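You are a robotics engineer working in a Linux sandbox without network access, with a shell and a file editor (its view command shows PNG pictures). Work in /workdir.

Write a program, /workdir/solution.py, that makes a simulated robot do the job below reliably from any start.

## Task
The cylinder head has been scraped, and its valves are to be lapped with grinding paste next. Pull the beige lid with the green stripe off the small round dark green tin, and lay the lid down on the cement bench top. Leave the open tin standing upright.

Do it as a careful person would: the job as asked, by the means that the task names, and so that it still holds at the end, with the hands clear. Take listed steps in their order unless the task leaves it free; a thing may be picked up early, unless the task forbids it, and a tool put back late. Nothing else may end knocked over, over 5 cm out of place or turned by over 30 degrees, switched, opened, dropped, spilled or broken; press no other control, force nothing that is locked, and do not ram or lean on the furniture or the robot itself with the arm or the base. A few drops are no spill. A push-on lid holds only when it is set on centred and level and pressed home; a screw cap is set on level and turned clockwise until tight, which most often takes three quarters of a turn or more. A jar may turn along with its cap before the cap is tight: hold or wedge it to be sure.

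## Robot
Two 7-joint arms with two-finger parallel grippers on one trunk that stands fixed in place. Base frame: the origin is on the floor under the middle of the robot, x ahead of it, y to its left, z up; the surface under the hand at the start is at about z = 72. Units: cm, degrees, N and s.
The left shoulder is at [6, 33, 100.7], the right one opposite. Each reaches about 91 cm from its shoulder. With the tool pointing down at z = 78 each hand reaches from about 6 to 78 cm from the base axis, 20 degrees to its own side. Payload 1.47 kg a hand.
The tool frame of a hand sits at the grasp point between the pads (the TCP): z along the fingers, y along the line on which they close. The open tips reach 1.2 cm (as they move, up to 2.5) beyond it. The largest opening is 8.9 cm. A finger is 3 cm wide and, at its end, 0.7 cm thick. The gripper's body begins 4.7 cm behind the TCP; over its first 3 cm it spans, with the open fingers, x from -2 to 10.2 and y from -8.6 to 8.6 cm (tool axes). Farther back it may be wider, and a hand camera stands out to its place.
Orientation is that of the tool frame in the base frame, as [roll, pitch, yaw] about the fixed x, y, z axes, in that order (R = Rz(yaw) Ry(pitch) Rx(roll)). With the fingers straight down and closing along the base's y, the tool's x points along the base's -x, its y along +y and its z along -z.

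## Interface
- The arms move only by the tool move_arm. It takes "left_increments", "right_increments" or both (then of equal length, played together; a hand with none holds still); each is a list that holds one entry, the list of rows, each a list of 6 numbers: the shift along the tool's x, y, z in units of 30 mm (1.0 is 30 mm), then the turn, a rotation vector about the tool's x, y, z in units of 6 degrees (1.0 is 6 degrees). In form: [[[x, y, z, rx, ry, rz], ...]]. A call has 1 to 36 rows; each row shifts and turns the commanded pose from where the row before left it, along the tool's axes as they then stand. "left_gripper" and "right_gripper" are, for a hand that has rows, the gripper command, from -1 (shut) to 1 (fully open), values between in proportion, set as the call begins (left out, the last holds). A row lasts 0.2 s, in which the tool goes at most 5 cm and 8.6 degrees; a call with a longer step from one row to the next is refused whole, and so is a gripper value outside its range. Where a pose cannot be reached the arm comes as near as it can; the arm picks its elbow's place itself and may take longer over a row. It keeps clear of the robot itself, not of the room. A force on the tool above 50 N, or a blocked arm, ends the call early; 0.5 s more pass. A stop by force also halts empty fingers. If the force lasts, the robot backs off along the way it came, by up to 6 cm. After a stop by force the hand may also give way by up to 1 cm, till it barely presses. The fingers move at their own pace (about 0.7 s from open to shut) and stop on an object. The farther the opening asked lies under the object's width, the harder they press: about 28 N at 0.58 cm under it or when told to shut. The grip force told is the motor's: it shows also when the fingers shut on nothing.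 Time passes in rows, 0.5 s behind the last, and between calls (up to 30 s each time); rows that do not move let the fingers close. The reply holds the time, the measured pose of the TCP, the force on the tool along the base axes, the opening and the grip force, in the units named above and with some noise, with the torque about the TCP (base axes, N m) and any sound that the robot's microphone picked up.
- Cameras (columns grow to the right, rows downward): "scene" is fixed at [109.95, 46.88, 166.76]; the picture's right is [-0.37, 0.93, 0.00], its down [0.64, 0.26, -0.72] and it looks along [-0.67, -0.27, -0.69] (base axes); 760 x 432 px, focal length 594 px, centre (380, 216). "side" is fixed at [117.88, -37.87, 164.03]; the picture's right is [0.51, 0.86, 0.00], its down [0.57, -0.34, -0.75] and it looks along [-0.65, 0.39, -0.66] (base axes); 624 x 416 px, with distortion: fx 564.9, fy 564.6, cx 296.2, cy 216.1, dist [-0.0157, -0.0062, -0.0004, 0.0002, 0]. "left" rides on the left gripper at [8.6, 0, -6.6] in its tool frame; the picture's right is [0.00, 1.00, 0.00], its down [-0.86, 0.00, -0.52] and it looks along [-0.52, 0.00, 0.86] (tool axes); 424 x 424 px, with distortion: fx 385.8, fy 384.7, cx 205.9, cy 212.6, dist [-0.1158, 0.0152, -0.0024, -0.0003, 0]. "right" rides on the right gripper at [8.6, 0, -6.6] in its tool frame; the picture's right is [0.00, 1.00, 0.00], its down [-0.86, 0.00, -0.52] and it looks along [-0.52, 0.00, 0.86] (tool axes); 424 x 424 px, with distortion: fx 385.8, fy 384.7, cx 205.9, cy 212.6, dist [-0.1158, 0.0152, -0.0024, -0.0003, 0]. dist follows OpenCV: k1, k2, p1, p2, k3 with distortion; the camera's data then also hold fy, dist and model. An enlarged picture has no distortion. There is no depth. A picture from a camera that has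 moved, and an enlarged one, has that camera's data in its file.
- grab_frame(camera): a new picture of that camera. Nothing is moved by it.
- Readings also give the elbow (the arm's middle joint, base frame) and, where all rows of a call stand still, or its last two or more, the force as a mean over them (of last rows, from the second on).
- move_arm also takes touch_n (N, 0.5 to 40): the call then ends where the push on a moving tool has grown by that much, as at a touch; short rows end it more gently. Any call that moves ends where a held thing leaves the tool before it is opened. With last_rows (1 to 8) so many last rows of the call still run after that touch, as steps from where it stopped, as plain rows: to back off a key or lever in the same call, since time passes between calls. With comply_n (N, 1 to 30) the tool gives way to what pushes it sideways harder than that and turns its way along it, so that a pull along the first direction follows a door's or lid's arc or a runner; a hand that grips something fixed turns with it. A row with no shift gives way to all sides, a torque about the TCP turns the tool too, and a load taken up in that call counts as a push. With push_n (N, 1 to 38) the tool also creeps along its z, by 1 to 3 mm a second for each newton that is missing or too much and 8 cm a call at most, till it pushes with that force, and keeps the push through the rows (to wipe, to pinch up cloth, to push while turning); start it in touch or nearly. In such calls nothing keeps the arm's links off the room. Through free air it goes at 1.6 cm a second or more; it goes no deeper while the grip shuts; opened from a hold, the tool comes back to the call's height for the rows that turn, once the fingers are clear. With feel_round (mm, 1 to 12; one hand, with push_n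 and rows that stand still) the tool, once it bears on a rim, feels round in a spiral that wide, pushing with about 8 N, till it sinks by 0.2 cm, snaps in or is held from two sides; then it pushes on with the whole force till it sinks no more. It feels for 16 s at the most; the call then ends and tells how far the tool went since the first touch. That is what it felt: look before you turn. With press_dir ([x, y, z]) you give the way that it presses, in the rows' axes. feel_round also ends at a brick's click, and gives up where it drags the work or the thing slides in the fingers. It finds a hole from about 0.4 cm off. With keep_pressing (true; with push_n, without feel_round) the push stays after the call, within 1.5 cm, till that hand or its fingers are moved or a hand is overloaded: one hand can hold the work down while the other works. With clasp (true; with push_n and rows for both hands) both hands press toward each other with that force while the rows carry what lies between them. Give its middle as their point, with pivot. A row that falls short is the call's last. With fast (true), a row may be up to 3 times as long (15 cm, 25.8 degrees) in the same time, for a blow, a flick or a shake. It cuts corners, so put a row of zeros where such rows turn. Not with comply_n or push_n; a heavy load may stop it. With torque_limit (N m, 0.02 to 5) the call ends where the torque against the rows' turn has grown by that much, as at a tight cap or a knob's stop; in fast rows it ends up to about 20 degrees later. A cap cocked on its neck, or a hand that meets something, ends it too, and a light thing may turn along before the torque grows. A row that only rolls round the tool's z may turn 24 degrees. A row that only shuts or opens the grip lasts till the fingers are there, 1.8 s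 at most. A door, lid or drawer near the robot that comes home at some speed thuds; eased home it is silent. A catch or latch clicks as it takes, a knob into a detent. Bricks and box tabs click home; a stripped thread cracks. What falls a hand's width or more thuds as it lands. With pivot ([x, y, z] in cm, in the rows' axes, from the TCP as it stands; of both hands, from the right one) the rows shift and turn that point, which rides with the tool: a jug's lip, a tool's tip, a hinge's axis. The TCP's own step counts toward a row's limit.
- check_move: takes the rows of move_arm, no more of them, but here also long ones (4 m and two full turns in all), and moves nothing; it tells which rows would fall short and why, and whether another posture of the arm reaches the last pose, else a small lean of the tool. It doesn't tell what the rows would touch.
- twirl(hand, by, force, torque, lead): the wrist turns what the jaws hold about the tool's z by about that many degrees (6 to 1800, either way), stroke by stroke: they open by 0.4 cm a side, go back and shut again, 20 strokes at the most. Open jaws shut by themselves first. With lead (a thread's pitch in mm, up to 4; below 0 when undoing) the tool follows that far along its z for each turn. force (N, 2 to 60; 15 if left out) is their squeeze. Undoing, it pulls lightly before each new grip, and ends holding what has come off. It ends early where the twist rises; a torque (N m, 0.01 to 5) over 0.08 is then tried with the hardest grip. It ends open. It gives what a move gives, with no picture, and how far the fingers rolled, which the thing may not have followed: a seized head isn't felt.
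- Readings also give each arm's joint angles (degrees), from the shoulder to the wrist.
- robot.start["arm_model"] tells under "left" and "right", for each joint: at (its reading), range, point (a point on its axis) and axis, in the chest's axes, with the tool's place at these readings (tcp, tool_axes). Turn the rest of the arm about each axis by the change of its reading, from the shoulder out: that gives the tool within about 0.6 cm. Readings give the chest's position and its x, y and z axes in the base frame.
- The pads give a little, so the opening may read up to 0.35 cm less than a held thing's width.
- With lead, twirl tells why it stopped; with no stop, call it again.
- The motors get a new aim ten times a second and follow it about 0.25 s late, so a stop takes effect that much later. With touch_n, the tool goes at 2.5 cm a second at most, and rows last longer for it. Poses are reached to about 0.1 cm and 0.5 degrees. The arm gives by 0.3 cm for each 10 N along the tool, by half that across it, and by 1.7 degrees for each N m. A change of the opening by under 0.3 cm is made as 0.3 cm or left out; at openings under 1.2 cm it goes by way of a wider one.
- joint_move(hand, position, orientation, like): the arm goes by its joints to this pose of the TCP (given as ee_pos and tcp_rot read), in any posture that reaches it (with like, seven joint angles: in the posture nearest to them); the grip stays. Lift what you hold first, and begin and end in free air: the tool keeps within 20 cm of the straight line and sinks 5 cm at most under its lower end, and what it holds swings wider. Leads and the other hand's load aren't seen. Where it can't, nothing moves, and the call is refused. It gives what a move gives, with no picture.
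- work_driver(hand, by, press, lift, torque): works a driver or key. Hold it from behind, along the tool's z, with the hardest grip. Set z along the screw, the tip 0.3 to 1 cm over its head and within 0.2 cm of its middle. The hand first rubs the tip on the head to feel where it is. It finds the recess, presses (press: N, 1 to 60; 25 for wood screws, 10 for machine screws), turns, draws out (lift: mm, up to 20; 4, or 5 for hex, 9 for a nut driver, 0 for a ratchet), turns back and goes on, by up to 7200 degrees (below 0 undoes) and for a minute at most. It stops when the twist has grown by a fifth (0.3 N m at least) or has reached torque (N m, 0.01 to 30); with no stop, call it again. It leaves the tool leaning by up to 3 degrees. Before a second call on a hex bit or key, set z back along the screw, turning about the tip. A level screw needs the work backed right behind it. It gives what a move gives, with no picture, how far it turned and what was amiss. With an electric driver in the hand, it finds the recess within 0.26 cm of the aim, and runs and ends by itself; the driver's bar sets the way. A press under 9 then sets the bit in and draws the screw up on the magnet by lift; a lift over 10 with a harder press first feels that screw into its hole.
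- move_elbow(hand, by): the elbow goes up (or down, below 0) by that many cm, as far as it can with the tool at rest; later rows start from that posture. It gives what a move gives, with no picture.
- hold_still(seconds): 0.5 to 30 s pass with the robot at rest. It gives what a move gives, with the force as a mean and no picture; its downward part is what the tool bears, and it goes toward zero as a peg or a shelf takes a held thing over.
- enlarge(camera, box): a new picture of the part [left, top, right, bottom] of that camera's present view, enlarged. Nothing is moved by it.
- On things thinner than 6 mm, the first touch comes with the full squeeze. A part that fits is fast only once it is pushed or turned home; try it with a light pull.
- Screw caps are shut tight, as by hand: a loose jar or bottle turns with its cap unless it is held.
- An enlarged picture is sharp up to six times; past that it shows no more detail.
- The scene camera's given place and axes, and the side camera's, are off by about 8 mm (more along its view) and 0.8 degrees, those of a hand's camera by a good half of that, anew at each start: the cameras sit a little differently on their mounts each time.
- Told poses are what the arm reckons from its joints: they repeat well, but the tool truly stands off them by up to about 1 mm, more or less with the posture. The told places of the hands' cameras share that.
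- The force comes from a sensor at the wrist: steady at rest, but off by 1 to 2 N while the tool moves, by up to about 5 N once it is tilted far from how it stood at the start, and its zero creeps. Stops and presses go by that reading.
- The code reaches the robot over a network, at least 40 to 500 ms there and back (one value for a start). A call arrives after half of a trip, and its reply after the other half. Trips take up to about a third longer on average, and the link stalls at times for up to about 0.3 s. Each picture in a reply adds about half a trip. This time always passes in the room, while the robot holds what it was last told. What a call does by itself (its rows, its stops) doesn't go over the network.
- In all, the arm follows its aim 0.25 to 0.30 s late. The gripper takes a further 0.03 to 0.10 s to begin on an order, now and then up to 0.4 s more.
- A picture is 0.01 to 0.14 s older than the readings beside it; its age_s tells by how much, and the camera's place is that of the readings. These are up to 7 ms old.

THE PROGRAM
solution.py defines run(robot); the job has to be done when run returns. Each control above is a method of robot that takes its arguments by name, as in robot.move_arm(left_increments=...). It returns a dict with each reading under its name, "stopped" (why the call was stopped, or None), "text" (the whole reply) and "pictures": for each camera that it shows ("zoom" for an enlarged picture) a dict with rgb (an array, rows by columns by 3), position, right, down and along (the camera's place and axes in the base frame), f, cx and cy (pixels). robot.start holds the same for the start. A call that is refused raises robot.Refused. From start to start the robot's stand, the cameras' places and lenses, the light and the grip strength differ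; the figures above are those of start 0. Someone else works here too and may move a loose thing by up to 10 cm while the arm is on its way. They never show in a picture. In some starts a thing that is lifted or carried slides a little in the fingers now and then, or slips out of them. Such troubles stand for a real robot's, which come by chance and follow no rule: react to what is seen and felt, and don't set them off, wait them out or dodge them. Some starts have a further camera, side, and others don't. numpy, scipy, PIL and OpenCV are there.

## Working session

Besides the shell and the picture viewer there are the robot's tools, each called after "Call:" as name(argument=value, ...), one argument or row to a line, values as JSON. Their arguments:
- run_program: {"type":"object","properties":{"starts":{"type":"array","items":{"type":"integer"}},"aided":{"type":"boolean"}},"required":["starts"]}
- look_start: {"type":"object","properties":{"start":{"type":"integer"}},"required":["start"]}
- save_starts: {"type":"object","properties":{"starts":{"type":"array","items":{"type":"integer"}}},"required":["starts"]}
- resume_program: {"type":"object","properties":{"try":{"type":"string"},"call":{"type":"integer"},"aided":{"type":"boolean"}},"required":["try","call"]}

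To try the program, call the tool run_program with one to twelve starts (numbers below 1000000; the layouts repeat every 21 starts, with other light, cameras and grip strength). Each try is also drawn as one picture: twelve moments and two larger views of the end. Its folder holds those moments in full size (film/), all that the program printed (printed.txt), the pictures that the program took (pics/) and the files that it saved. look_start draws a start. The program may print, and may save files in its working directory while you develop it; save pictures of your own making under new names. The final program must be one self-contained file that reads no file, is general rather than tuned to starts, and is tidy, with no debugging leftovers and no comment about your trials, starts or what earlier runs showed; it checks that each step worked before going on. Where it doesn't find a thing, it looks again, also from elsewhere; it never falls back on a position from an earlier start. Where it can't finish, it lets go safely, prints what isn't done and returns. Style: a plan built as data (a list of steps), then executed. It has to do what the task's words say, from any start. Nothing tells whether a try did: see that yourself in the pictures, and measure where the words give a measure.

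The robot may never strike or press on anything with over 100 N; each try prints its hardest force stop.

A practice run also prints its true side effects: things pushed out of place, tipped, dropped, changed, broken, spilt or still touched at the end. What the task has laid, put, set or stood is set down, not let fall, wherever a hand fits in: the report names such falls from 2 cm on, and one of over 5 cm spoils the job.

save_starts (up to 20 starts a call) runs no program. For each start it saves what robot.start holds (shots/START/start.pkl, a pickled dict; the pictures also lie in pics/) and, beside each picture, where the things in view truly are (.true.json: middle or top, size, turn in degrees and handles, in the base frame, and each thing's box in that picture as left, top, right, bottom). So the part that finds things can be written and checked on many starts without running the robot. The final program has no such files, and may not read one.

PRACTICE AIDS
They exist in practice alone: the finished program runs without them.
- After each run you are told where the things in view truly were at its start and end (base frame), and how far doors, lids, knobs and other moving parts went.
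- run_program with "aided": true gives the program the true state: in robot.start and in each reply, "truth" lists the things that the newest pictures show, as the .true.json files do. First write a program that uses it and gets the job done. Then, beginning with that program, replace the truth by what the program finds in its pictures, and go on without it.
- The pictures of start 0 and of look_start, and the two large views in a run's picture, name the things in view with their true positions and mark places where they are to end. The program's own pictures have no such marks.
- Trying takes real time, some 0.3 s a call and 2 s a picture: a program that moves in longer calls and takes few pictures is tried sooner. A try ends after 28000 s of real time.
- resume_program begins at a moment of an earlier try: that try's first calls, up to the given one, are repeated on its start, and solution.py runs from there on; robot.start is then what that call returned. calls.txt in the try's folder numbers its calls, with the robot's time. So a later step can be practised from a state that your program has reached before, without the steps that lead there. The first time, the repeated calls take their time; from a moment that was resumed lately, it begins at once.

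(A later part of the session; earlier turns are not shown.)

View /workdir/s.png

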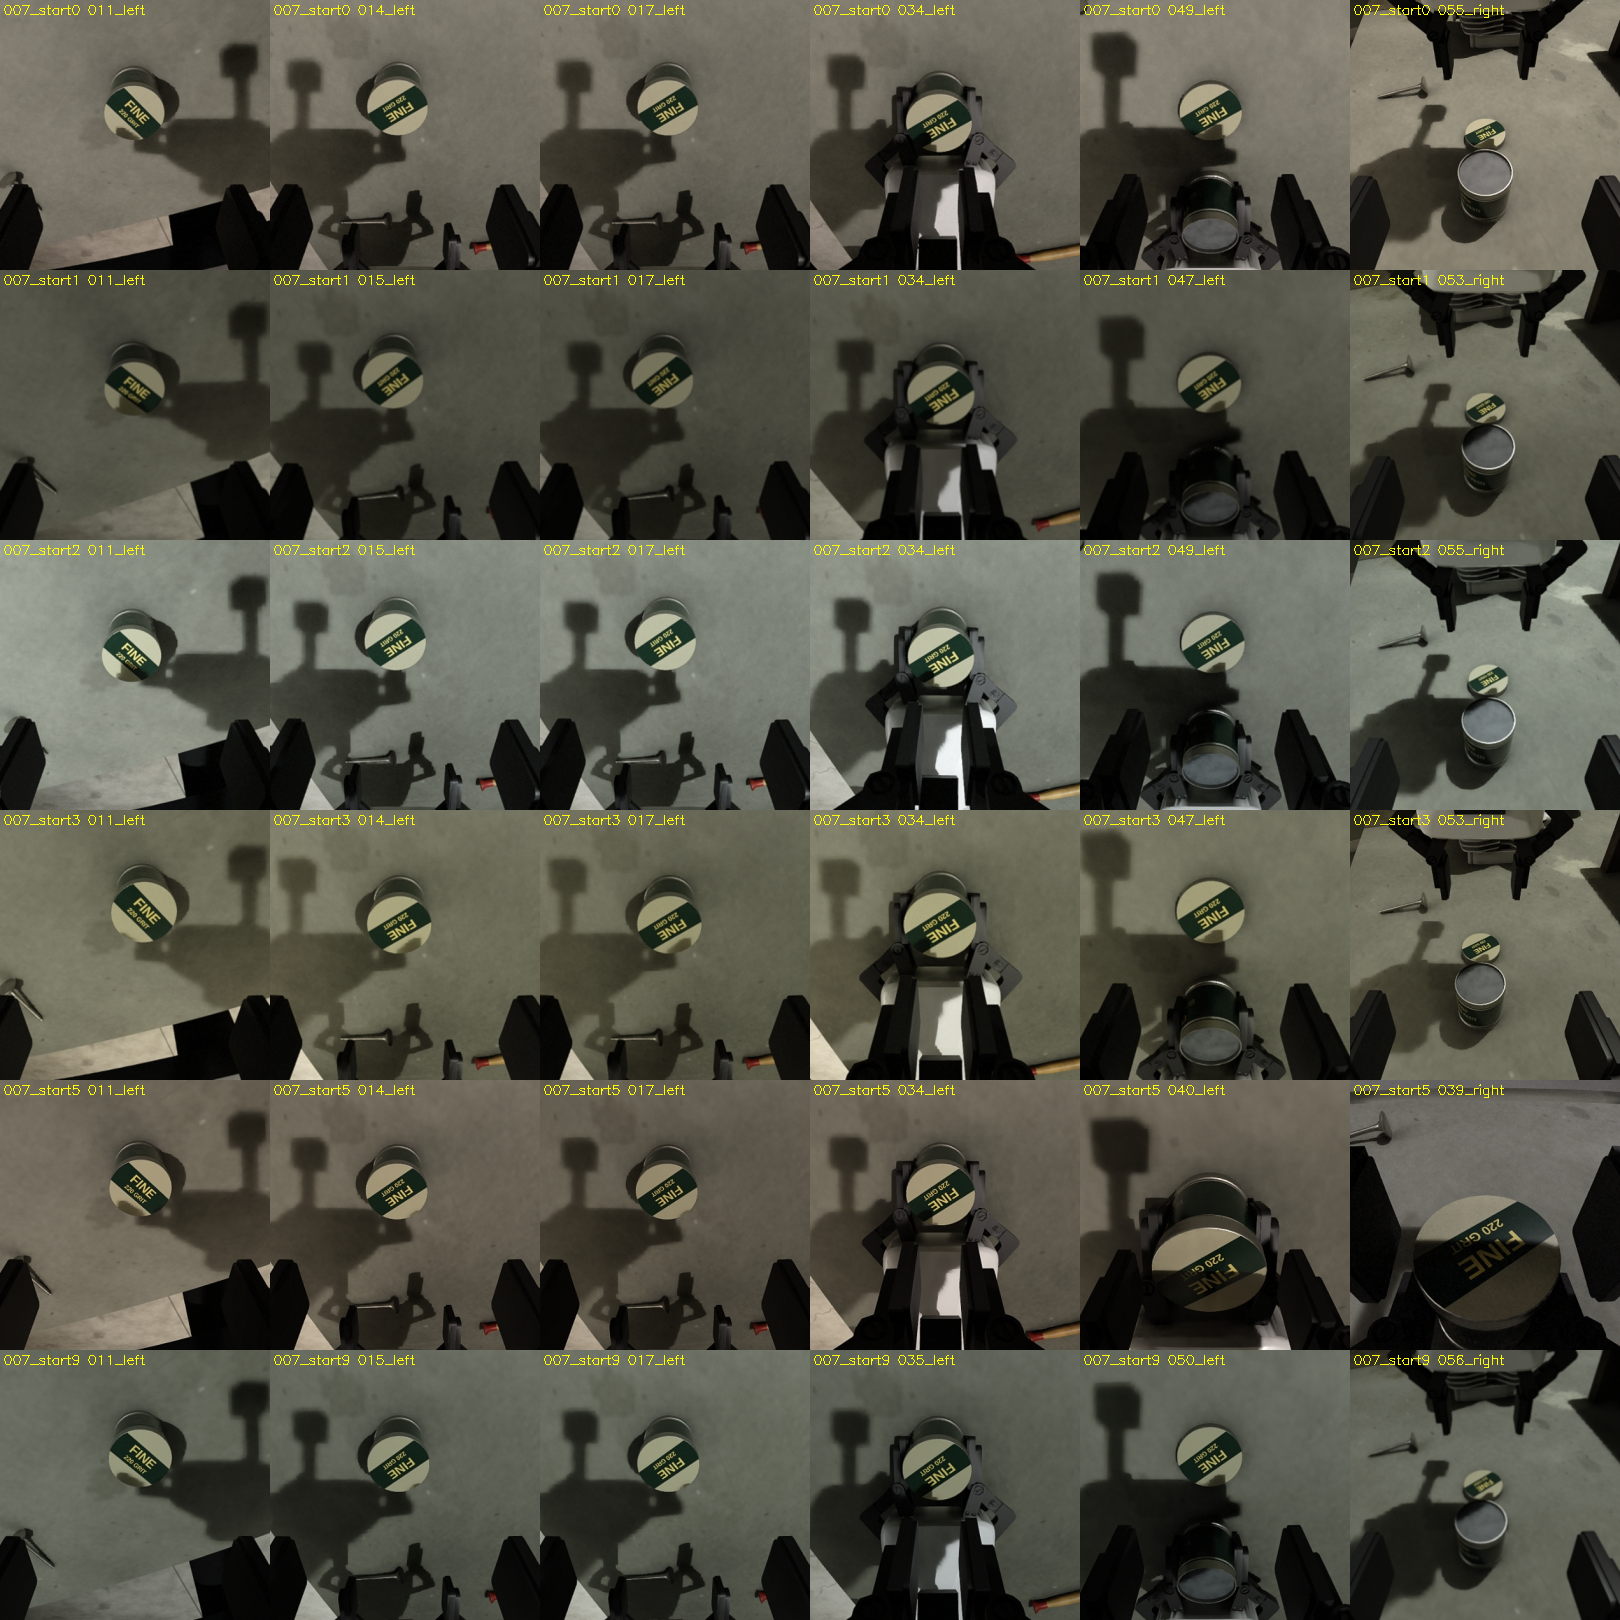

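```bash
cd /workdir && ls && cat main.py
```

```text
devwrap.py
kin.py
lib0.py
lst.py
m_scene0.png
m_scene1.png
m_scene2.png
m_scene3.png
m_tin.png
main.py
mont.py
mont2.py
pics
runs
s.png
sheet.py
shots
solution.py
start0
t1.py
t2.py
t3.py
util.py
vis.py
"""Pull the lid off the grinding paste tin and lay it on the bench.

The right hand holds the tin from the side while the left hand takes the lid from above.
Units: cm, degrees, N; base frame.
"""
from collections import namedtuple

import cv2
import numpy as np
from scipy.ndimage import map_coordinates
from scipy.optimize import minimize
from scipy.spatial.transform import Rotation

# The tin and its lid.
LID_RADIUS = 2.65
LID_DEPTH = 0.9
STRIPE_HALF = 1.03
TIN_RADIUS = 2.5
TIN_HEIGHT = 6.3            # with the lid on
BENCH_ABOUT = 72.0

# The robot.
FULL_OPENING = 8.9
TIP_REACH = ([0.0, 3.1, 5.3, 6.7, 8.9], [2.42, 2.47, 2.22, 1.95, 1.22])   # opening -> tips beyond the TCP
SHOULDER = {"left": np.array([6.0, 33.0]), "right": np.array([6.0, -33.0])}
SIDE_POSTURE = [45, 30, -30, 125, 120, 80, -150]    # right arm, wrist riding high over the bench
UP = np.array([0.0, 0.0, 1.0])

HOLD_DIP = 18.0
HOLD_HEIGHT = 2.7
HOLD_BACK = 0.7
GRIP_DEPTH = 1.05
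SURE_MATCH = 0.5


class StepFailed(Exception):
    """A step did not have the effect that it was meant to have."""


def heading(angle):
    return np.array([np.cos(np.radians(angle)), np.sin(np.radians(angle)), 0.0])


def tool_axes(azimuth, dip):
    """Fingers point along the azimuth and down by dip; the camera is on top or ahead."""
    ahead, d = heading(azimuth), np.radians(dip)
    z = np.cos(d) * ahead - np.sin(d) * UP
    x = np.sin(d) * ahead + np.cos(d) * UP
    return np.column_stack([x, np.cross(z, x), z])


def tip_reach(opening):
    return float(np.interp(opening, *TIP_REACH))


def flat_distance(a, b):
    return float(np.hypot(a[0] - b[0], a[1] - b[1]))


# ---------------------------------------------------------------- pictures

def project(pic, points):
    """Pixel columns and rows of base-frame points, and which of them are in view."""
    d = points - pic["position"]
    depth = d @ pic["along"]
    ahead = depth > 1.0
    depth = np.where(ahead, depth, 1.0)
    x, y = d @ pic["right"] / depth, d @ pic["down"] / depth
    r2 = x * x + y * y
    if pic.get("dist") is not None:
        k1, k2, p1, p2, k3 = pic["dist"]
        gain = 1 + r2 * (k1 + r2 * (k2 + r2 * k3))
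        x, y = (x * gain + 2 * p1 * x * y + p2 * (r2 + 2 * x * x),
                y * gain + p1 * (r2 + 2 * y * y) + 2 * p2 * x * y)
    u = pic["f"] * x + pic["cx"] - 0.5
    v = (pic.get("fy") or pic["f"]) * y + pic["cy"] - 0.5
    rows, cols = pic["rgb"].shape[:2]
    return u, v, ahead & (r2 < 1.2) & (u >= 0) & (v >= 0) & (u <= cols - 1) & (v <= rows - 1)


class PlanView:
    """A picture redrawn as seen from straight above, for the level plane through centre."""

    def __init__(self, pic, centre, half, cell):
        n = int(round(half / cell))
        steps = np.arange(-n, n + 1) * cell
        self.cell = cell
        self.x, self.y = np.meshgrid(centre[0] + steps, centre[1] + steps)
        u, v, self.seen = project(pic, np.dstack([self.x, self.y, np.full_like(self.x, centre[2])]))
        rgb = pic["rgb"].astype(np.float32)
        pixels_per_cell = cell * pic["f"] / np.linalg.norm(centre - pic["position"])
        if pixels_per_cell > 1.5:
            rgb = cv2.GaussianBlur(rgb, (0, 0), 0.35 * pixels_per_cell)
        self.rgb = cv2.remap(rgb, u.astype(np.float32), v.astype(np.float32), cv2.INTER_LINEAR,
                             borderMode=cv2.BORDER_REPLICATE)

    def edges(self, blur, soft):
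        """Brightness gradients, levelled so that light and shade count alike."""
        level = cv2.GaussianBlur(np.log(0.6 * self.rgb[..., 0] + 0.4 * self.rgb[..., 1] + 10), (0, 0), blur)
        gx, gy = cv2.Sobel(level, cv2.CV_32F, 1, 0) / 8, cv2.Sobel(level, cv2.CV_32F, 0, 1) / 8
        scale = (self.seen / (np.hypot(gx, gy) + soft)).astype(np.float32)
        return gx * scale, gy * scale

    def sample(self, field, points):
        return map_coordinates(field, [(points[:, 1] - self.y[0, 0]) / self.cell,
                                       (points[:, 0] - self.x[0, 0]) / self.cell], order=1)


def lid_outline(turn, radius):
    """The lid's rim and the stripe's borders: points, and the way that it gets lighter there."""
    angles = np.linspace(0, 2 * np.pi, 120, endpoint=False)
    ring = np.column_stack([np.cos(angles), np.sin(angles)])
    half = STRIPE_HALF / LID_RADIUS
    beige, green = ring[np.abs(ring[:, 1]) > half + 0.04], ring[np.abs(ring[:, 1]) < half - 0.06]
    along = np.linspace(-1, 1, 24) * (np.sqrt(1 - half ** 2) - 0.06)
    sides = np.repeat([1.0, -1.0], len(along))
    rot = np.array([[np.cos(turn), np.sin(turn)], [-np.sin(turn), np.cos(turn)]])
    rim = np.vstack([beige, green]), np.vstack([-beige, 0.5 * green])
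    stripe = np.column_stack([np.tile(along, 2), half * sides]), np.column_stack([0 * sides, sides])
    return [(radius * points @ rot, normals @ rot) for points, normals in (rim, stripe)]


def outline_match(view, edges, points, normals):
    """How well the edges follow an outline, for every place of it in the view."""
    n = int(np.abs(points).max() / view.cell) + 2
    index, part = np.divmod(points / view.cell + n, 1.0)
    index = index.astype(int)
    total = 0
    for axis in (0, 1):
        kernel = np.zeros((2 * n + 1, 2 * n + 1), np.float32)
        for dx, dy in ((0, 0), (0, 1), (1, 0), (1, 1)):
            weight = np.abs(1 - dx - part[:, 0]) * np.abs(1 - dy - part[:, 1]) / len(points)
            np.add.at(kernel, (index[:, 1] + dy, index[:, 0] + dx), weight * normals[:, axis])
        total = total + cv2.filter2D(edges[axis], -1, kernel, borderType=cv2.BORDER_CONSTANT)
    return np.maximum(total, 0)


def lid_scores(view, radii):
    """For every cell the best match of the striped lid, with its turn and radius."""
    edges = view.edges(0.8, 0.04)
    shapes = [(turn, radius) for radius in radii for turn in np.arange(18) * np.pi / 18]
    scores = np.array([np.sqrt(np.prod([outline_match(view, edges, *part) for part in lid_outline(*shape)], 0))
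                       for shape in shapes])
    return scores.max(0), np.array(shapes)[scores.argmax(0)]


def sight_lid(pic, near, within):
    """The middle of the lid's top in a close picture (range from its size) and the match."""
    view = PlanView(pic, near, within + 4, 0.2)
    scores, shapes = lid_scores(view, LID_RADIUS * np.array([0.88, 0.94, 1.0, 1.06, 1.12]))
    scores[np.hypot(view.x - near[0], view.y - near[1]) > within] = 0
    best = np.unravel_index(scores.argmax(), scores.shape)
    fit = np.array([view.x[best], view.y[best], *shapes[best]])
    fine = PlanView(pic, np.array([fit[0], fit[1], near[2]]), 4, 0.04)
    for blur, soft in ((3.0, 0.03), (1.3, 0.08)):
        gx, gy = fine.edges(blur, soft)

        def mismatch(p):
            return -sum(np.mean(fine.sample(gx, p[:2] + points) * normals[:, 0]
                                + fine.sample(gy, p[:2] + points) * normals[:, 1])
                        for points, normals in lid_outline(p[2], p[3]))

        simplex = np.vstack([fit, fit + np.diag([0.1, 0.1, 0.05, 0.06])])
        fit = minimize(mismatch, fit, method="Nelder-Mead",
                       options={"initial_simplex": simplex, "xatol": 0.003, "fatol": 1e-3}).x
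    ray = np.array([fit[0], fit[1], near[2]]) - pic["position"]
    return pic["position"] + ray * LID_RADIUS / fit[3], float(scores[best])


def likely_places(pics, height):
    """Places where the pictures, taken together, best show the lid."""
    total = 0
    for pic in pics:
        view = PlanView(pic, np.array([55.0, 0.0, height]), 45, 0.25)
        scores = lid_scores(view, [LID_RADIUS])[0]
        clear = np.maximum(scores - 0.35, 0) ** 2
        spread = cv2.dilate(clear, cv2.getStructuringElement(cv2.MORPH_ELLIPSE, (33, 33)))
        total = total + spread + 0.3 * clear * 100 / np.linalg.norm(pic["position"] - [55.0, 0.0, height])
    places = []
    while len(places) < 4 and total.max() > 0.01:
        best = np.unravel_index(total.argmax(), total.shape)
        places.append(np.array([view.x[best], view.y[best], height]))
        total[np.hypot(view.x - view.x[best], view.y - view.y[best]) < 9] = 0
    return places


# ---------------------------------------------------------------- hands

class Hand:
    """One arm with its gripper and camera; readings are shared between both hands."""

    def __init__(self, robot, name, readings):
        self.robot, self.name, self.readings = robot, name, readings
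        self.camera_shift = np.zeros(3)     # true place of the camera less the told one, tool axes

    @property
    def pos(self):
        return np.array(self.readings[self.name + "_ee_pos"], float)

    @property
    def axes(self):
        return Rotation.from_euler("xyz", self.readings[self.name + "_tcp_rot"], degrees=True).as_matrix()

    @property
    def width(self):
        return float(self.readings[self.name + "_width"])

    @property
    def force(self):
        return np.array(self.readings[self.name + "_contact_force"], float)

    def rows(self, poses, step):
        pos, axes, rows = self.pos, self.axes, []
        for goal, goal_axes in poses:
            turn = Rotation.from_matrix(axes.T @ goal_axes).as_rotvec(degrees=True)
            n = int(max(np.linalg.norm(goal - pos) / step, np.linalg.norm(turn) / 8.0)) + 1
            for _ in range(n):
                rows.append([*(axes.T @ (goal - pos) / n / 3.0).tolist(), *(turn / n / 6.0).tolist()])
                axes = axes @ Rotation.from_rotvec(turn / n, degrees=True).as_matrix()
            pos = goal
        return rows

    def play(self, rows, opening=None, **options):
        """Run the rows; returns why they were stopped, or None."""
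        if opening is not None:
            options[self.name + "_gripper"] = float(np.clip(2 * opening / FULL_OPENING - 1, -1, 1))
        for first in range(0, len(rows), 36):
            reply = self.robot.move_arm(**{self.name + "_increments": [rows[first:first + 36]]}, **options)
            self.readings.update(reply)
            if reply["stopped"]:
                return reply["stopped"]
        return None

    def move(self, *poses, step=3.0, **options):
        return self.play(self.rows(poses, step), **options)

    def go(self, *poses, tolerance=0.6, **options):
        """A move that has to arrive."""
        stopped = self.move(*poses, **options)
        miss = np.linalg.norm(self.pos - poses[-1][0])
        if stopped or miss > tolerance:
            raise StepFailed(f"the {self.name} hand ended {miss:.1f} cm off its goal ({stopped})")

    def shift(self, by, **options):
        return self.move((self.pos + by, self.axes), **options)

    def reaches(self, *poses):
        rows = self.rows(poses, 12.0)
        return "fall short" not in self.robot.check_move(**{self.name + "_increments": [rows]})["text"]

    def set_opening(self, opening):
        self.play([[0.0] * 6], opening=opening)

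    def picture(self):
        pic = dict(self.robot.grab_frame(camera=self.name)["pictures"][self.name])
        pic["position"] = np.asarray(pic["position"]) + self.axes @ self.camera_shift
        return pic


# ---------------------------------------------------------------- the job

class Job:
    def __init__(self, robot):
        self.robot = robot
        readings = dict(robot.start)
        self.picker = Hand(robot, "left", readings)
        self.holder = Hand(robot, "right", readings)
        self.bench = BENCH_ABOUT
        self.top = None             # middle of the lid's top while it is on the tin
        self.azimuth = None         # the way that the holding hand points
        self.lean = 0.0
        self.spot = None
        self.clues = []             # linear conditions on the two cameras' shifts

    @property
    def ahead(self):
        return heading(self.azimuth)

    @property
    def picker_axes(self):
        return tool_axes(self.azimuth, 90 + self.lean)

    @property
    def holder_axes(self):
        return tool_axes(self.azimuth, HOLD_DIP)

    def all_pictures(self):
        return [self.robot.grab_frame(camera=name)["pictures"][name] for name in self.robot.start["pictures"]]

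    def add_clue(self, matrix, misfit):
        """Refit the cameras' shifts, given that matrix @ (their change) should equal misfit."""
        shifts = np.concatenate([self.picker.camera_shift, self.holder.camera_shift])
        self.clues.append((matrix, misfit + matrix @ shifts))
        a, b = (np.concatenate(part) for part in zip(*self.clues))
        shifts = np.linalg.solve(a.T @ a + 0.04 * np.eye(6), a.T @ b)
        self.picker.camera_shift, self.holder.camera_shift = shifts[:3], shifts[3:]

    def see_lid(self, hand, within=12.0):
        place, match = sight_lid(hand.picture(), self.top, within)
        print("   see", hand.name, place.round(2), round(match, 2))
        return place if match > SURE_MATCH and abs(place[2] - self.top[2]) < 3 else None

    def turn_picker(self, pos, azimuth, **options):
        """Take the left hand to pos, turning the way round that its wrist allows."""
        x = self.picker.axes[:, 0]
        begin, end = ((a - 150) % 360 + 150 for a in (np.degrees(np.arctan2(x[1], x[0])), azimuth))
        parts = np.linspace(0, 1, int(abs(end - begin) / 90) + 2)[1:]
        here = self.picker.pos
        self.picker.go(*[(here + t * (pos - here), tool_axes(begin + t * (end - begin), 90)) for t in parts],
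                       **options)

    def over(self, place, height):
        """A place for the left hand to look down from, drawn in where the arm would be stretched."""
        out = place[:2] - SHOULDER["left"]
        out *= min(1.0, 66.0 / np.linalg.norm(out))
        return np.array([*(SHOULDER["left"] + out), place[2] + height])

    def find_tin(self):
        places = likely_places(self.all_pictures(), self.bench + TIN_HEIGHT)
        print(places)
        if not places:
            raise StepFailed("no picture shows the tin")
        self.top = places[0]

    def bring_hands(self):
        out = self.top[:2] - SHOULDER["right"]
        self.azimuth = float(np.degrees(np.arctan2(out[1], out[0]))) + 42
        standoff = self.top - 13 * self.ahead + 11 * UP
        orientation = Rotation.from_matrix(self.holder_axes).as_euler("xyz", degrees=True)
        self.holder.readings.update(self.robot.joint_move(
            hand="right", position=standoff.tolist(), orientation=orientation.tolist(), like=SIDE_POSTURE))
        place = self.see_lid(self.holder)
        if place is None:
            raise StepFailed("the right hand's camera does not show the tin")
        self.top[:2] = place[:2]
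        self.holder.go((self.top - 13 * self.ahead + 4 * UP, self.holder_axes))

    def match_cameras(self):
        for turn in (-100, 0):
            goal = self.over(self.top, 12)
            self.turn_picker(goal, self.azimuth + turn)
            places = [self.see_lid(hand) for hand in (self.picker, self.holder)]
            if any(place is None for place in places):
                raise StepFailed("the tin is not in view of both hands")
            self.add_clue(np.hstack([self.picker.axes, -self.holder.axes]), places[1] - places[0])
            self.top[:2] = places[1][:2]
            print("shifts", self.picker.camera_shift.round(2), self.holder.camera_shift.round(2))

    def feel_lid(self):
        place = self.see_lid(self.picker)
        if place is None:
            raise StepFailed("the tin is out of view")
        self.top[:2] = place[:2]
        self.picker.go((self.top + 6 * UP, self.picker_axes), opening=2.0)
        place = self.see_lid(self.holder)
        if place is None or flat_distance(place, self.top) > 0.8:
            raise StepFailed("the tin has moved")
        stopped = self.picker.shift(-5.5 * UP, step=0.3, touch_n=3)
        height = self.picker.pos[2] - tip_reach(self.picker.width)
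        self.picker.go((self.top + 10 * UP, self.picker_axes))
        if not stopped:
            raise StepFailed("the fingers did not meet the lid")
        self.add_clue(np.hstack([np.zeros(3), self.holder.axes[2]])[None], np.array([height - place[2]]))
        self.top[2], self.bench = height, height - TIN_HEIGHT
        print("height", height, "shifts", self.picker.camera_shift.round(2), self.holder.camera_shift.round(2))

    def hold_tin(self):
        axes = self.holder_axes
        for back in (7.0, 3.5, 0.0):
            place = self.see_lid(self.holder)
            if place is None or flat_distance(place, self.top) > 1.0:
                raise StepFailed("the tin has moved")
            self.top[:2] = place[:2]
            grasp = self.top - HOLD_BACK * self.ahead + (HOLD_HEIGHT - TIN_HEIGHT) * UP
            self.holder.go((grasp - back * axes[:, 2], axes), step=1.0, touch_n=6)
        self.see_lid(self.holder)
        self.holder.set_opening(0.0)
        if abs(self.holder.width - 2 * TIN_RADIUS) > 0.5:
            raise StepFailed("the right hand does not hold the tin")
        place = self.see_lid(self.holder)
        self.see_lid(self.picker)
        along = (place - self.holder.pos) @ self.ahead
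        self.top[:2] = (self.holder.pos + along * self.ahead)[:2]
        print("top", self.top)

    def grip_lid(self):
        axes = self.picker_axes
        grasp = self.top - GRIP_DEPTH * UP - tip_reach(2 * LID_RADIUS) * axes[:, 2]
        self.picker.go((grasp + 3 * UP, axes), opening=6.8, step=2.0)
        self.picker.go((grasp, axes), step=0.5, touch_n=5)
        self.picker.set_opening(0.0)
        if abs(self.picker.width - 2 * LID_RADIUS) > 0.4:
            raise StepFailed("the left hand does not hold the lid")

    def pull_lid(self):
        gap = self.picker.pos[2] - self.holder.pos[2]
        rest = self.picker.force[2]
        for _ in range(12):
            stopped = self.picker.play([[*(self.picker.axes.T @ UP * 0.2 / 3.0).tolist(), 0, 0, 0]] * 2)
            if stopped:
                raise StepFailed(stopped)
            if self.picker.pos[2] - self.holder.pos[2] - gap > 0.7 and rest - self.picker.force[2] < 3:
                return
        raise StepFailed("the lid does not come off")

    def lay_lid(self):
        axes = self.picker_axes
        lifted = self.picker.pos
        lifted[2] = self.top[2] - GRIP_DEPTH + tip_reach(self.picker.width) + 1.5
        self.spot = self.top + 9 * self.ahead - TIN_HEIGHT * UP
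        down = self.spot + tip_reach(self.picker.width) * UP
        self.picker.go((lifted, axes), (lifted + 7 * self.ahead, axes), (down + 1.2 * UP, axes), step=2.0)
        if not self.picker.shift(-2.0 * UP, step=0.25, touch_n=3):
            raise StepFailed("no bench under the lid")
        self.picker.set_opening(6.6)
        self.picker.go((self.picker.pos + 10 * UP, axes), step=2.0)
        self.picker.picture()

    def release_tin(self):
        self.holder.set_opening(FULL_OPENING)
        self.holder.go((self.holder.pos - 8 * self.holder_axes[:, 2], self.holder_axes), step=1.5)
        self.holder.go((self.holder.pos + 10 * UP, self.holder_axes))
        self.all_pictures()


Step = namedtuple("Step", "name action")

PLAN = [
    Step("find the tin", Job.find_tin),
    Step("bring the hands", Job.bring_hands),
    Step("match the cameras", Job.match_cameras),
    Step("feel the lid", Job.feel_lid),
    Step("hold the tin", Job.hold_tin),
    Step("grip the lid", Job.grip_lid),
    Step("pull the lid", Job.pull_lid),
    Step("lay the lid down", Job.lay_lid),
    Step("let go of the tin", Job.release_tin),
]


def run(robot):
    job = Job(robot)
    for step in PLAN:
        print("==", step.name)
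        try:
            step.action(job)
        except StepFailed as trouble:
            print("FAILED", step.name, trouble)
            job.all_pictures()
            return
```

```bash
cd /workdir && cat devwrap.py && cat kin.py util.py sheet.py t2.py && ls runs runs/007_start0 runs/007_start0/pics
```

```text
# ---- development logging only
_run = run
class _Log:
    def __init__(s, r):
        s._r = r; s.start = r.start; s.Refused = r.Refused; s.n = 0; s.where = {}
        s._truth(r.start)
    def _truth(s, r):
        for t in r.get('truth', []) or []:
            c = t.get('centre')
            if c is None: continue
            old = s.where.get(t['name'])
            new = (c, t.get('tilt'))
            if (old is None and 'tin' in t['name']) or (old is not None and (np.abs(np.array(old[0]) - c).max() > 0.15 or abs((old[1] or 0) - (new[1] or 0)) > 2)):
                print('      TRUE', t['name'], c, 'tilt', t.get('tilt'), 'yaw', t.get('yaw'))
                s.where[t['name']] = new
            s.where.setdefault(t['name'], new)
    def __getattr__(s, k):
        f = getattr(s._r, k)
        def g(**a):
            r = f(**a); s.n += 1
            if k in ('move_arm', 'joint_move', 'hold_still'):
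                for h in ('left', 'right'):
                    if h + '_increments' in a or a.get('hand') == h or k == 'hold_still':
                        print(f"    #{s.n} t{r['t']} {h[0]}", r[h + '_ee_pos'], r[h + '_tcp_rot'], 'F', r[h + '_contact_force'], 'w', r[h + '_width'], r[h + '_gripper_force'],
                              [round(v) for v in r[h + '_joint angles']], (r['stopped'] or '')[:110], [l for l in r['text'].split('\n') if 'sound' in l or 'hear' in l] or '')
            s._truth(r)
            return r
        return g
def run(robot):
    _run(_Log(robot))
import numpy as np,pickle
from scipy.spatial.transform import Rotation as Rot
from scipy.optimize import least_squares
from lib0 import frame
S=pickle.load(open('shots/0/start.pkl','rb'))
def rot(a,t):
    K=np.array([[0,-a[2],a[1]],[a[2],0,-a[0]],[-a[1],a[0],0]]);return np.eye(3)+np.sin(t)*K+(1-np.cos(t))*K@K
def fk(h,q):
    m=S['arm_model'][h];R=np.eye(3);t=np.array(S['chest position'],float);pts=[];axs=[]
    for i in range(7):
        p=np.array(m['point'][i]);a=np.array(m['axis'][i]);a=a/np.linalg.norm(a)
        pts.append(R@p+t);axs.append(R@a)
        Q=rot(a,np.radians(q[i]-m['at'][i]))
        t=t+R@(p-Q@p);R=R@Q
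    return R@np.array(m['tcp'])+t,R@np.array(m['tool_axes']).T,np.array(pts),np.array(axs)
def ik(h,p,R,q0,w=0.002):
    rg=np.array(S['arm_model'][h]['range'])
    def f(q):
        p2,R2,_,_=fk(h,q)
        return np.r_[p2-p,30*Rot.from_matrix(R.T@R2).as_rotvec(),w*(q-q0)]
    r=least_squares(f,np.clip(q0,rg[:,0]+1,rg[:,1]-1),bounds=(rg[:,0],rg[:,1]))
    return r.x,np.linalg.norm(r.fun[:6])
if __name__=='__main__':
    np.set_printoptions(precision=0,suppress=True,linewidth=200)
    print(fk('right',[30.9,59.4,3.1,137.5,-5.9,-88.8,-4.7])[2])
    rng=np.random.default_rng(0);rg=np.array(S['arm_model']['right']['range'])
    for az in(20,40,60,75,90):
      for X in(51,61):
        print('az',az,'x',X)
        sols=[]
        for k in range(40):
            q0=rng.uniform(rg[:,0],rg[:,1])*0.8; q0[0]=rng.uniform(-30,90);q0[1]=rng.uniform(0,90);q0[2]=rng.uniform(-90,90)
            q,e=ik('right',np.array([X,1,74.7]),frame(az,15),q0)
            if e<0.1:
                pts=fk('right',q)[2];mg=np.minimum(q-rg[:,0],rg[:,1]-q).min()
                sols.append((mg,q,pts[3],pts[4]))
        sols=[s for s in sols if s[3][2]>79 and s[2][2]>90]
        for s in sorted(sols,key=lambda s:-s[0])[:4]: print('  ',round(s[0]),*s[1:])
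import json,cv2,numpy as np,glob
def load(f):
    f=f.replace('.png','')
    p={k:(np.array(v) if isinstance(v,list) else v) for k,v in json.load(open(f+'.json')).items()};p['rgb']=cv2.imread(f+'.png')[:,:,::-1].copy();return p
import sys,cv2,numpy as np,os
out=sys.argv[1];cols=int(sys.argv[2]);sz=int(sys.argv[3]);ims=[]
for f in sys.argv[4:]:
    im=cv2.imread(f);s=sz/max(im.shape[:2]);im=cv2.resize(im,None,fx=s,fy=s,interpolation=cv2.INTER_AREA if s<1 else cv2.INTER_CUBIC)
    t=np.zeros((sz,sz,3),np.uint8);t[:im.shape[0],:im.shape[1]]=im[:sz,:sz]
    cv2.putText(t,f.split('/')[1][-10:]+' '+os.path.basename(f)[:-4] if '/' in f else f,(3,14),0,0.45,(0,255,255),1);ims.append(t)
while len(ims)%cols:ims.append(np.zeros_like(ims[0]))
cv2.imwrite(out,np.vstack([np.hstack(ims[i:i+cols]) for i in range(0,len(ims),cols)]))
import pickle,json,time
from main import *
E_=[]
for i in range(40):
    s=pickle.load(open(f'shots/{i}/start.pkl','rb'))
    c=np.array([t for t in json.load(open(f'shots/{i}/pics/000_scene.true.json'))['things'] if t['name']=='paste tin lid'][0]['centre']);c[2]=78.33
    t0=time.time()
    pl=likely_places([p for k,p in s['pictures'].items() if k!='side'],78.3)
    t1=time.time()
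    o=f'{i:2d} {(pl[0]-c)[:2]} {len(pl)} {t1-t0:.1f}'
    for cam in('left','right'):
        p,m=sight_lid(s['pictures'][cam],c+[2,2,0],12)
        if m>0.6:
            pic=s['pictures'][cam];e=p-c;E_.append([e@pic['right'],e@pic['down'],e@pic['along'],e@(c-pic['position'])/np.linalg.norm(c-pic['position'])**2*100])
        o+=f' | {m:.2f} {(p-c).round(2)}'
    print(o,round(time.time()-t1,2))
print(np.mean(E_,0),np.std(E_,0))
runs:
003_start0
004_start0
005_start0
006_start1
007_start0
007_start1
007_start10
007_start11
007_start2
007_start3
007_start4
007_start5
007_start6
007_start7
007_start8
007_start9

runs/007_start0:
calls.txt
film
film.png
pics
printed.txt
solution.py

runs/007_start0/pics:
000_left.json
000_left.png
000_right.json
000_right.png
000_scene.json
000_scene.png
000_side.json
000_side.png
001_scene.json
001_scene.png
002_right.json
002_right.png
003_left.json
003_left.png
004_side.json
004_side.png
007_right.json
007_right.png
011_left.json
011_left.png
012_right.json
012_right.png
014_left.json
014_left.png
015_right.json
015_right.png
017_left.json
017_left.png
019_right.json
019_right.png
023_right.json
023_right.png
026_right.json
026_right.png
028_right.json
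028_right.png
031_right.json
031_right.png
033_right.json
033_right.png
034_left.json
034_left.png
049_left.json
049_left.png
054_scene.json
054_scene.png
055_right.json
055_right.png
056_left.json
056_left.png
057_side.json
057_side.png
```

View /workdir/runs/007_start0/film.png

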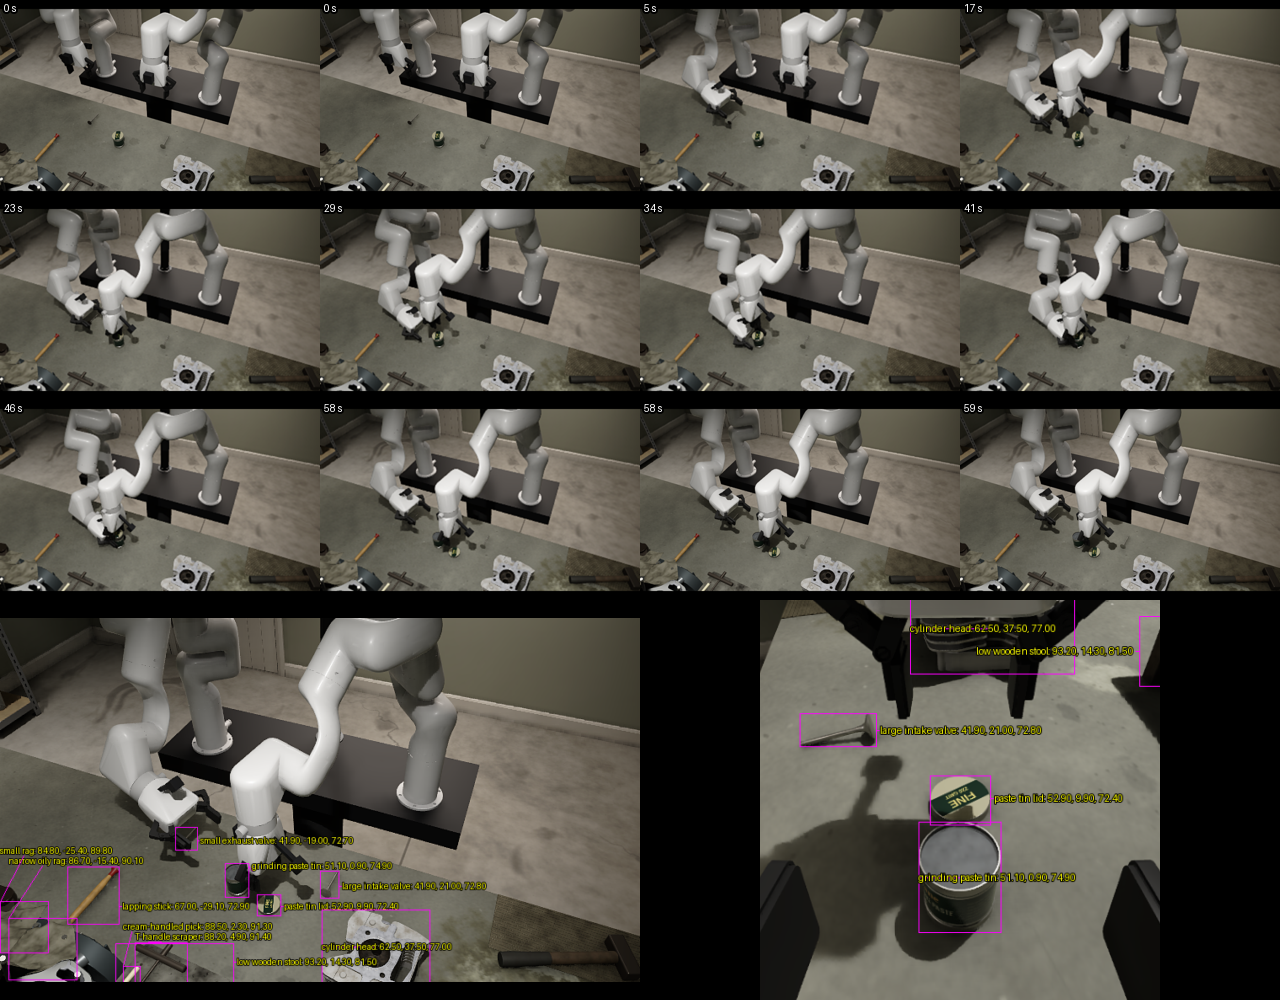

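```bash
cd /workdir && cat runs/007_start0/printed.txt | cut -c1-220 && cat runs/007_start0/calls.txt | cut -c1-120 | tail -20
```

```text
      TRUE grinding paste tin [51.0, 1.0, 74.9] tilt 0 yaw -90.0
      TRUE paste tin lid [51.0, 1.0, 77.9] tilt 0 yaw -90.0
== find the tin
[array([51.5,  1.5, 78.3]), array([62.25, 39.5 , 78.3 ]), array([53.75, 42.5 , 78.3 ]), array([55.5, 32. , 78.3])]
== bring the hands
    #5 t5.2 r [49.1, -11.32, 89.25] [-179.7, -71.8, 78.8] F [-0.8, 0.1, 0.5] w 8.87 0.1 [41, 14, -40, 138, 96, 76, -147]  
   see right [51.4   1.28 78.73] 0.73
    #7 t7.0 r [48.98, -11.4, 82.33] [179.8, -72.5, 79.5] F [-0.1, -0.2, 0.4] w 8.87 0.1 [36, 28, -36, 136, 102, 83, -156]  
== match the cameras
    #8 t11.6 l [51.41, 1.22, 90.21] [-180.0, 0.4, -20.6] F [-0.2, 0.5, 0.1] w 8.87 0.0 [43, 20, -9, 102, 4, 58, 12]  
   see left [50.44  1.37 77.6 ] 0.64
   see right [51.17  0.83 79.23] 0.55
shifts [ 0.42  0.12 -0.81] [-0.71 -0.4   0.43]
    #11 t16.1 l [51.18, 0.86, 90.39] [179.8, 0.0, 79.2] F [0.0, -0.1, -0.1] w 8.87 0.2 [57, 21, -24, 103, 10, 58, 108]  
   see left [51.11  0.88 78.32] 0.78
   see right [50.97  1.48 78.12] 0.73
shifts [ 0.79  0.22 -0.76] [-0.71 -0.07  0.25]
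== feel the lid
   see left [51.28  1.22 78.29] 0.78
    #15 t19.2 l [51.31, 1.25, 84.24] [179.8, -0.1, 79.0] F [-0.3, 0.2, -0.1] w 1.96 0.0 [55, 26, -22, 107, 12, 50, 106]  
   see right [51.19  1.07 78.31] 0.5
    #17 t23.2 l [51.3, 1.2, 80.85] [179.9, -0.1, 79.0] F [-0.5, 0.4, 0.7] w 1.99 0.6 [54, 29, -21, 108, 14, 46, 105] stopped in row 14 (left hand): the force on the tool changed by as much as was asked; the commanded pos
    #18 t24.4 l [51.27, 1.27, 88.22] [180.0, 0.3, 79.0] F [0.0, 0.3, -0.5] w 1.96 0.0 [55, 22, -23, 105, 10, 55, 107]  
height 78.39790322580644 shifts [ 0.79  0.22 -0.84] [-0.63 -0.07  0.22]
== hold the tin
   see right [51.31  1.27 78.23] 0.69
    #20 t28.7 r [49.88, -5.93, 76.99] [179.2, -72.0, 80.1] F [-0.6, 0.0, 0.4] w 8.87 0.1 [37, 38, -28, 130, 112, 81, -159]  
   see right [51.13  1.02 78.47] 0.68
    #22 t31.2 r [50.37, -2.96, 75.88] [-179.3, -71.8, 78.2] F [-0.3, 0.0, 0.7] w 8.87 0.1 [39, 40, -25, 127, 117, 79, -158]  
   see right [51.11  0.97 78.49] 0.68
    #24 t33.8 r [51.0, 0.34, 74.75] [179.4, -72.0, 80.0] F [-0.4, 0.4, 1.0] w 8.87 0.1 [41, 44, -24, 123, 120, 77, -157]  
   see right [51.1   0.91 78.5 ] 0.73
    #26 t36.3 r [51.0, 0.31, 74.78] [179.4, -72.0, 80.0] F [-0.7, -0.1, 0.8] w 4.88 27.3 [41, 44, -24, 123, 120, 77, -157]  
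   see right [51.21  0.93 78.48] 0.71
   see left [51.38  1.25 78.5 ] 0.76
top [51.12180052  0.94674496 78.39790323]
== grip the lid
    #29 t38.8 l [51.11, 0.95, 82.61] [-179.9, -0.1, 79.0] F [0.2, 0.1, 0.5] w 6.76 0.1 [54, 27, -21, 107, 13, 48, 106]  
    #30 t40.8 l [51.13, 1.02, 79.59] [-179.9, 0.0, 79.5] F [0.2, 0.4, -0.4] w 6.76 0.0 [54, 30, -20, 108, 14, 44, 105]  
    #31 t42.5 l [51.11, 0.96, 79.57] [-179.8, -0.2, 79.6] F [-0.4, 0.3, -0.3] w 5.43 27.8 [54, 30, -20, 108, 14, 45, 106]  
== pull the lid
    #32 t43.5 l [51.09, 0.99, 79.78] [-179.9, -0.3, 79.6] F [0.6, 0.6, -5.4] w 5.43 28.4 [54, 30, -20, 108, 14, 45, 106]  
      TRUE grinding paste tin [51.1, 1.0, 75.1] tilt 0 yaw -90.0
      TRUE paste tin lid [51.1, 1.0, 78.1] tilt 0 yaw -90.0
    #33 t44.5 l [51.14, 1.01, 80.01] [-179.9, -0.4, 79.6] F [1.8, 1.2, -9.8] w 5.43 27.7 [54, 30, -20, 108, 14, 45, 106]  
      TRUE grinding paste tin [51.2, 1.1, 75.3] tilt 0 yaw -90.0
      TRUE paste tin lid [51.2, 1.0, 78.3] tilt 0 yaw -90.0
    #34 t45.5 l [51.11, 1.11, 80.24] [-179.9, -0.4, 79.7] F [3.6, 1.5, -13.5] w 5.43 27.3 [54, 30, -21, 108, 14, 45, 106]  
      TRUE grinding paste tin [51.2, 1.2, 75.5] tilt 1 yaw -90.0
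      TRUE paste tin lid [51.1, 1.1, 78.5] tilt 1 yaw -90.0
    #35 t46.5 l [51.11, 0.89, 81.24] [180.0, -0.1, 79.6] F [0.3, 0.2, 0.1] w 5.43 27.7 [54, 29, -21, 107, 13, 46, 106]  ['heard: pop']
      TRUE grinding paste tin [51.1, 1.0, 74.9] tilt 0 yaw -90.0
      TRUE paste tin lid [51.1, 0.9, 79.6] tilt 1 yaw -90.0
== lay the lid down
    #36 t48.7 l [52.87, 9.87, 75.46] [-180.0, 0.0, 79.0] F [-0.5, 0.4, -0.1] w 5.43 28.1 [46, 31, -20, 116, 17, 36, 94]  
      TRUE paste tin lid [52.9, 9.9, 73.8] tilt 1 yaw -91.0
    #37 t50.8 l [52.89, 9.88, 74.19] [-180.0, -0.1, 79.0] F [-0.4, 0.1, 0.5] w 5.43 27.3 [45, 32, -19, 116, 18, 35, 93] stopped in row 8 (left hand): the force on the tool changed by as much as was asked; the commanded p
      TRUE paste tin lid [52.9, 9.9, 72.5] tilt 1 yaw -91.0
    #38 t51.8 l [52.89, 9.88, 74.19] [-180.0, -0.1, 79.0] F [-0.8, 0.1, 0.0] w 6.55 0.1 [45, 32, -19, 116, 18, 35, 93]  
    #39 t53.6 l [52.86, 9.89, 84.24] [-180.0, -0.1, 79.0] F [-0.2, 0.5, -0.1] w 6.55 0.1 [48, 20, -24, 114, 11, 47, 98]  
== let go of the tin
    #41 t54.9 r [50.99, 0.29, 74.78] [-180.0, -72.1, 79.5] F [-0.6, 0.0, 0.5] w 8.83 0.0 [41, 44, -24, 123, 120, 77, -157]  
    #42 t56.7 r [49.59, -7.19, 77.16] [179.9, -72.1, 79.3] F [-0.4, 0.3, 0.4] w 8.83 0.0 [36, 38, -29, 131, 111, 82, -159]  
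    #43 t58.1 r [49.48, -7.21, 87.21] [-179.6, -71.9, 78.7] F [-0.7, -0.2, 0.5] w 8.83 0.1 [40, 18, -33, 136, 102, 73, -149]  
28 37.0 s grab_frame
29 38.8 s move_arm
30 40.8 s move_arm
31 42.5 s move_arm
32 43.5 s move_arm
33 44.5 s move_arm
34 45.5 s move_arm
35 46.5 s move_arm
36 48.7 s move_arm
37 50.8 s move_arm
38 51.8 s move_arm
39 53.6 s move_arm
40 53.7 s grab_frame
41 54.9 s move_arm
42 56.7 s move_arm
43 58.1 s move_arm
44 58.2 s grab_frame
45 58.3 s grab_frame
46 58.4 s grab_frame
47 58.5 s grab_frame
```

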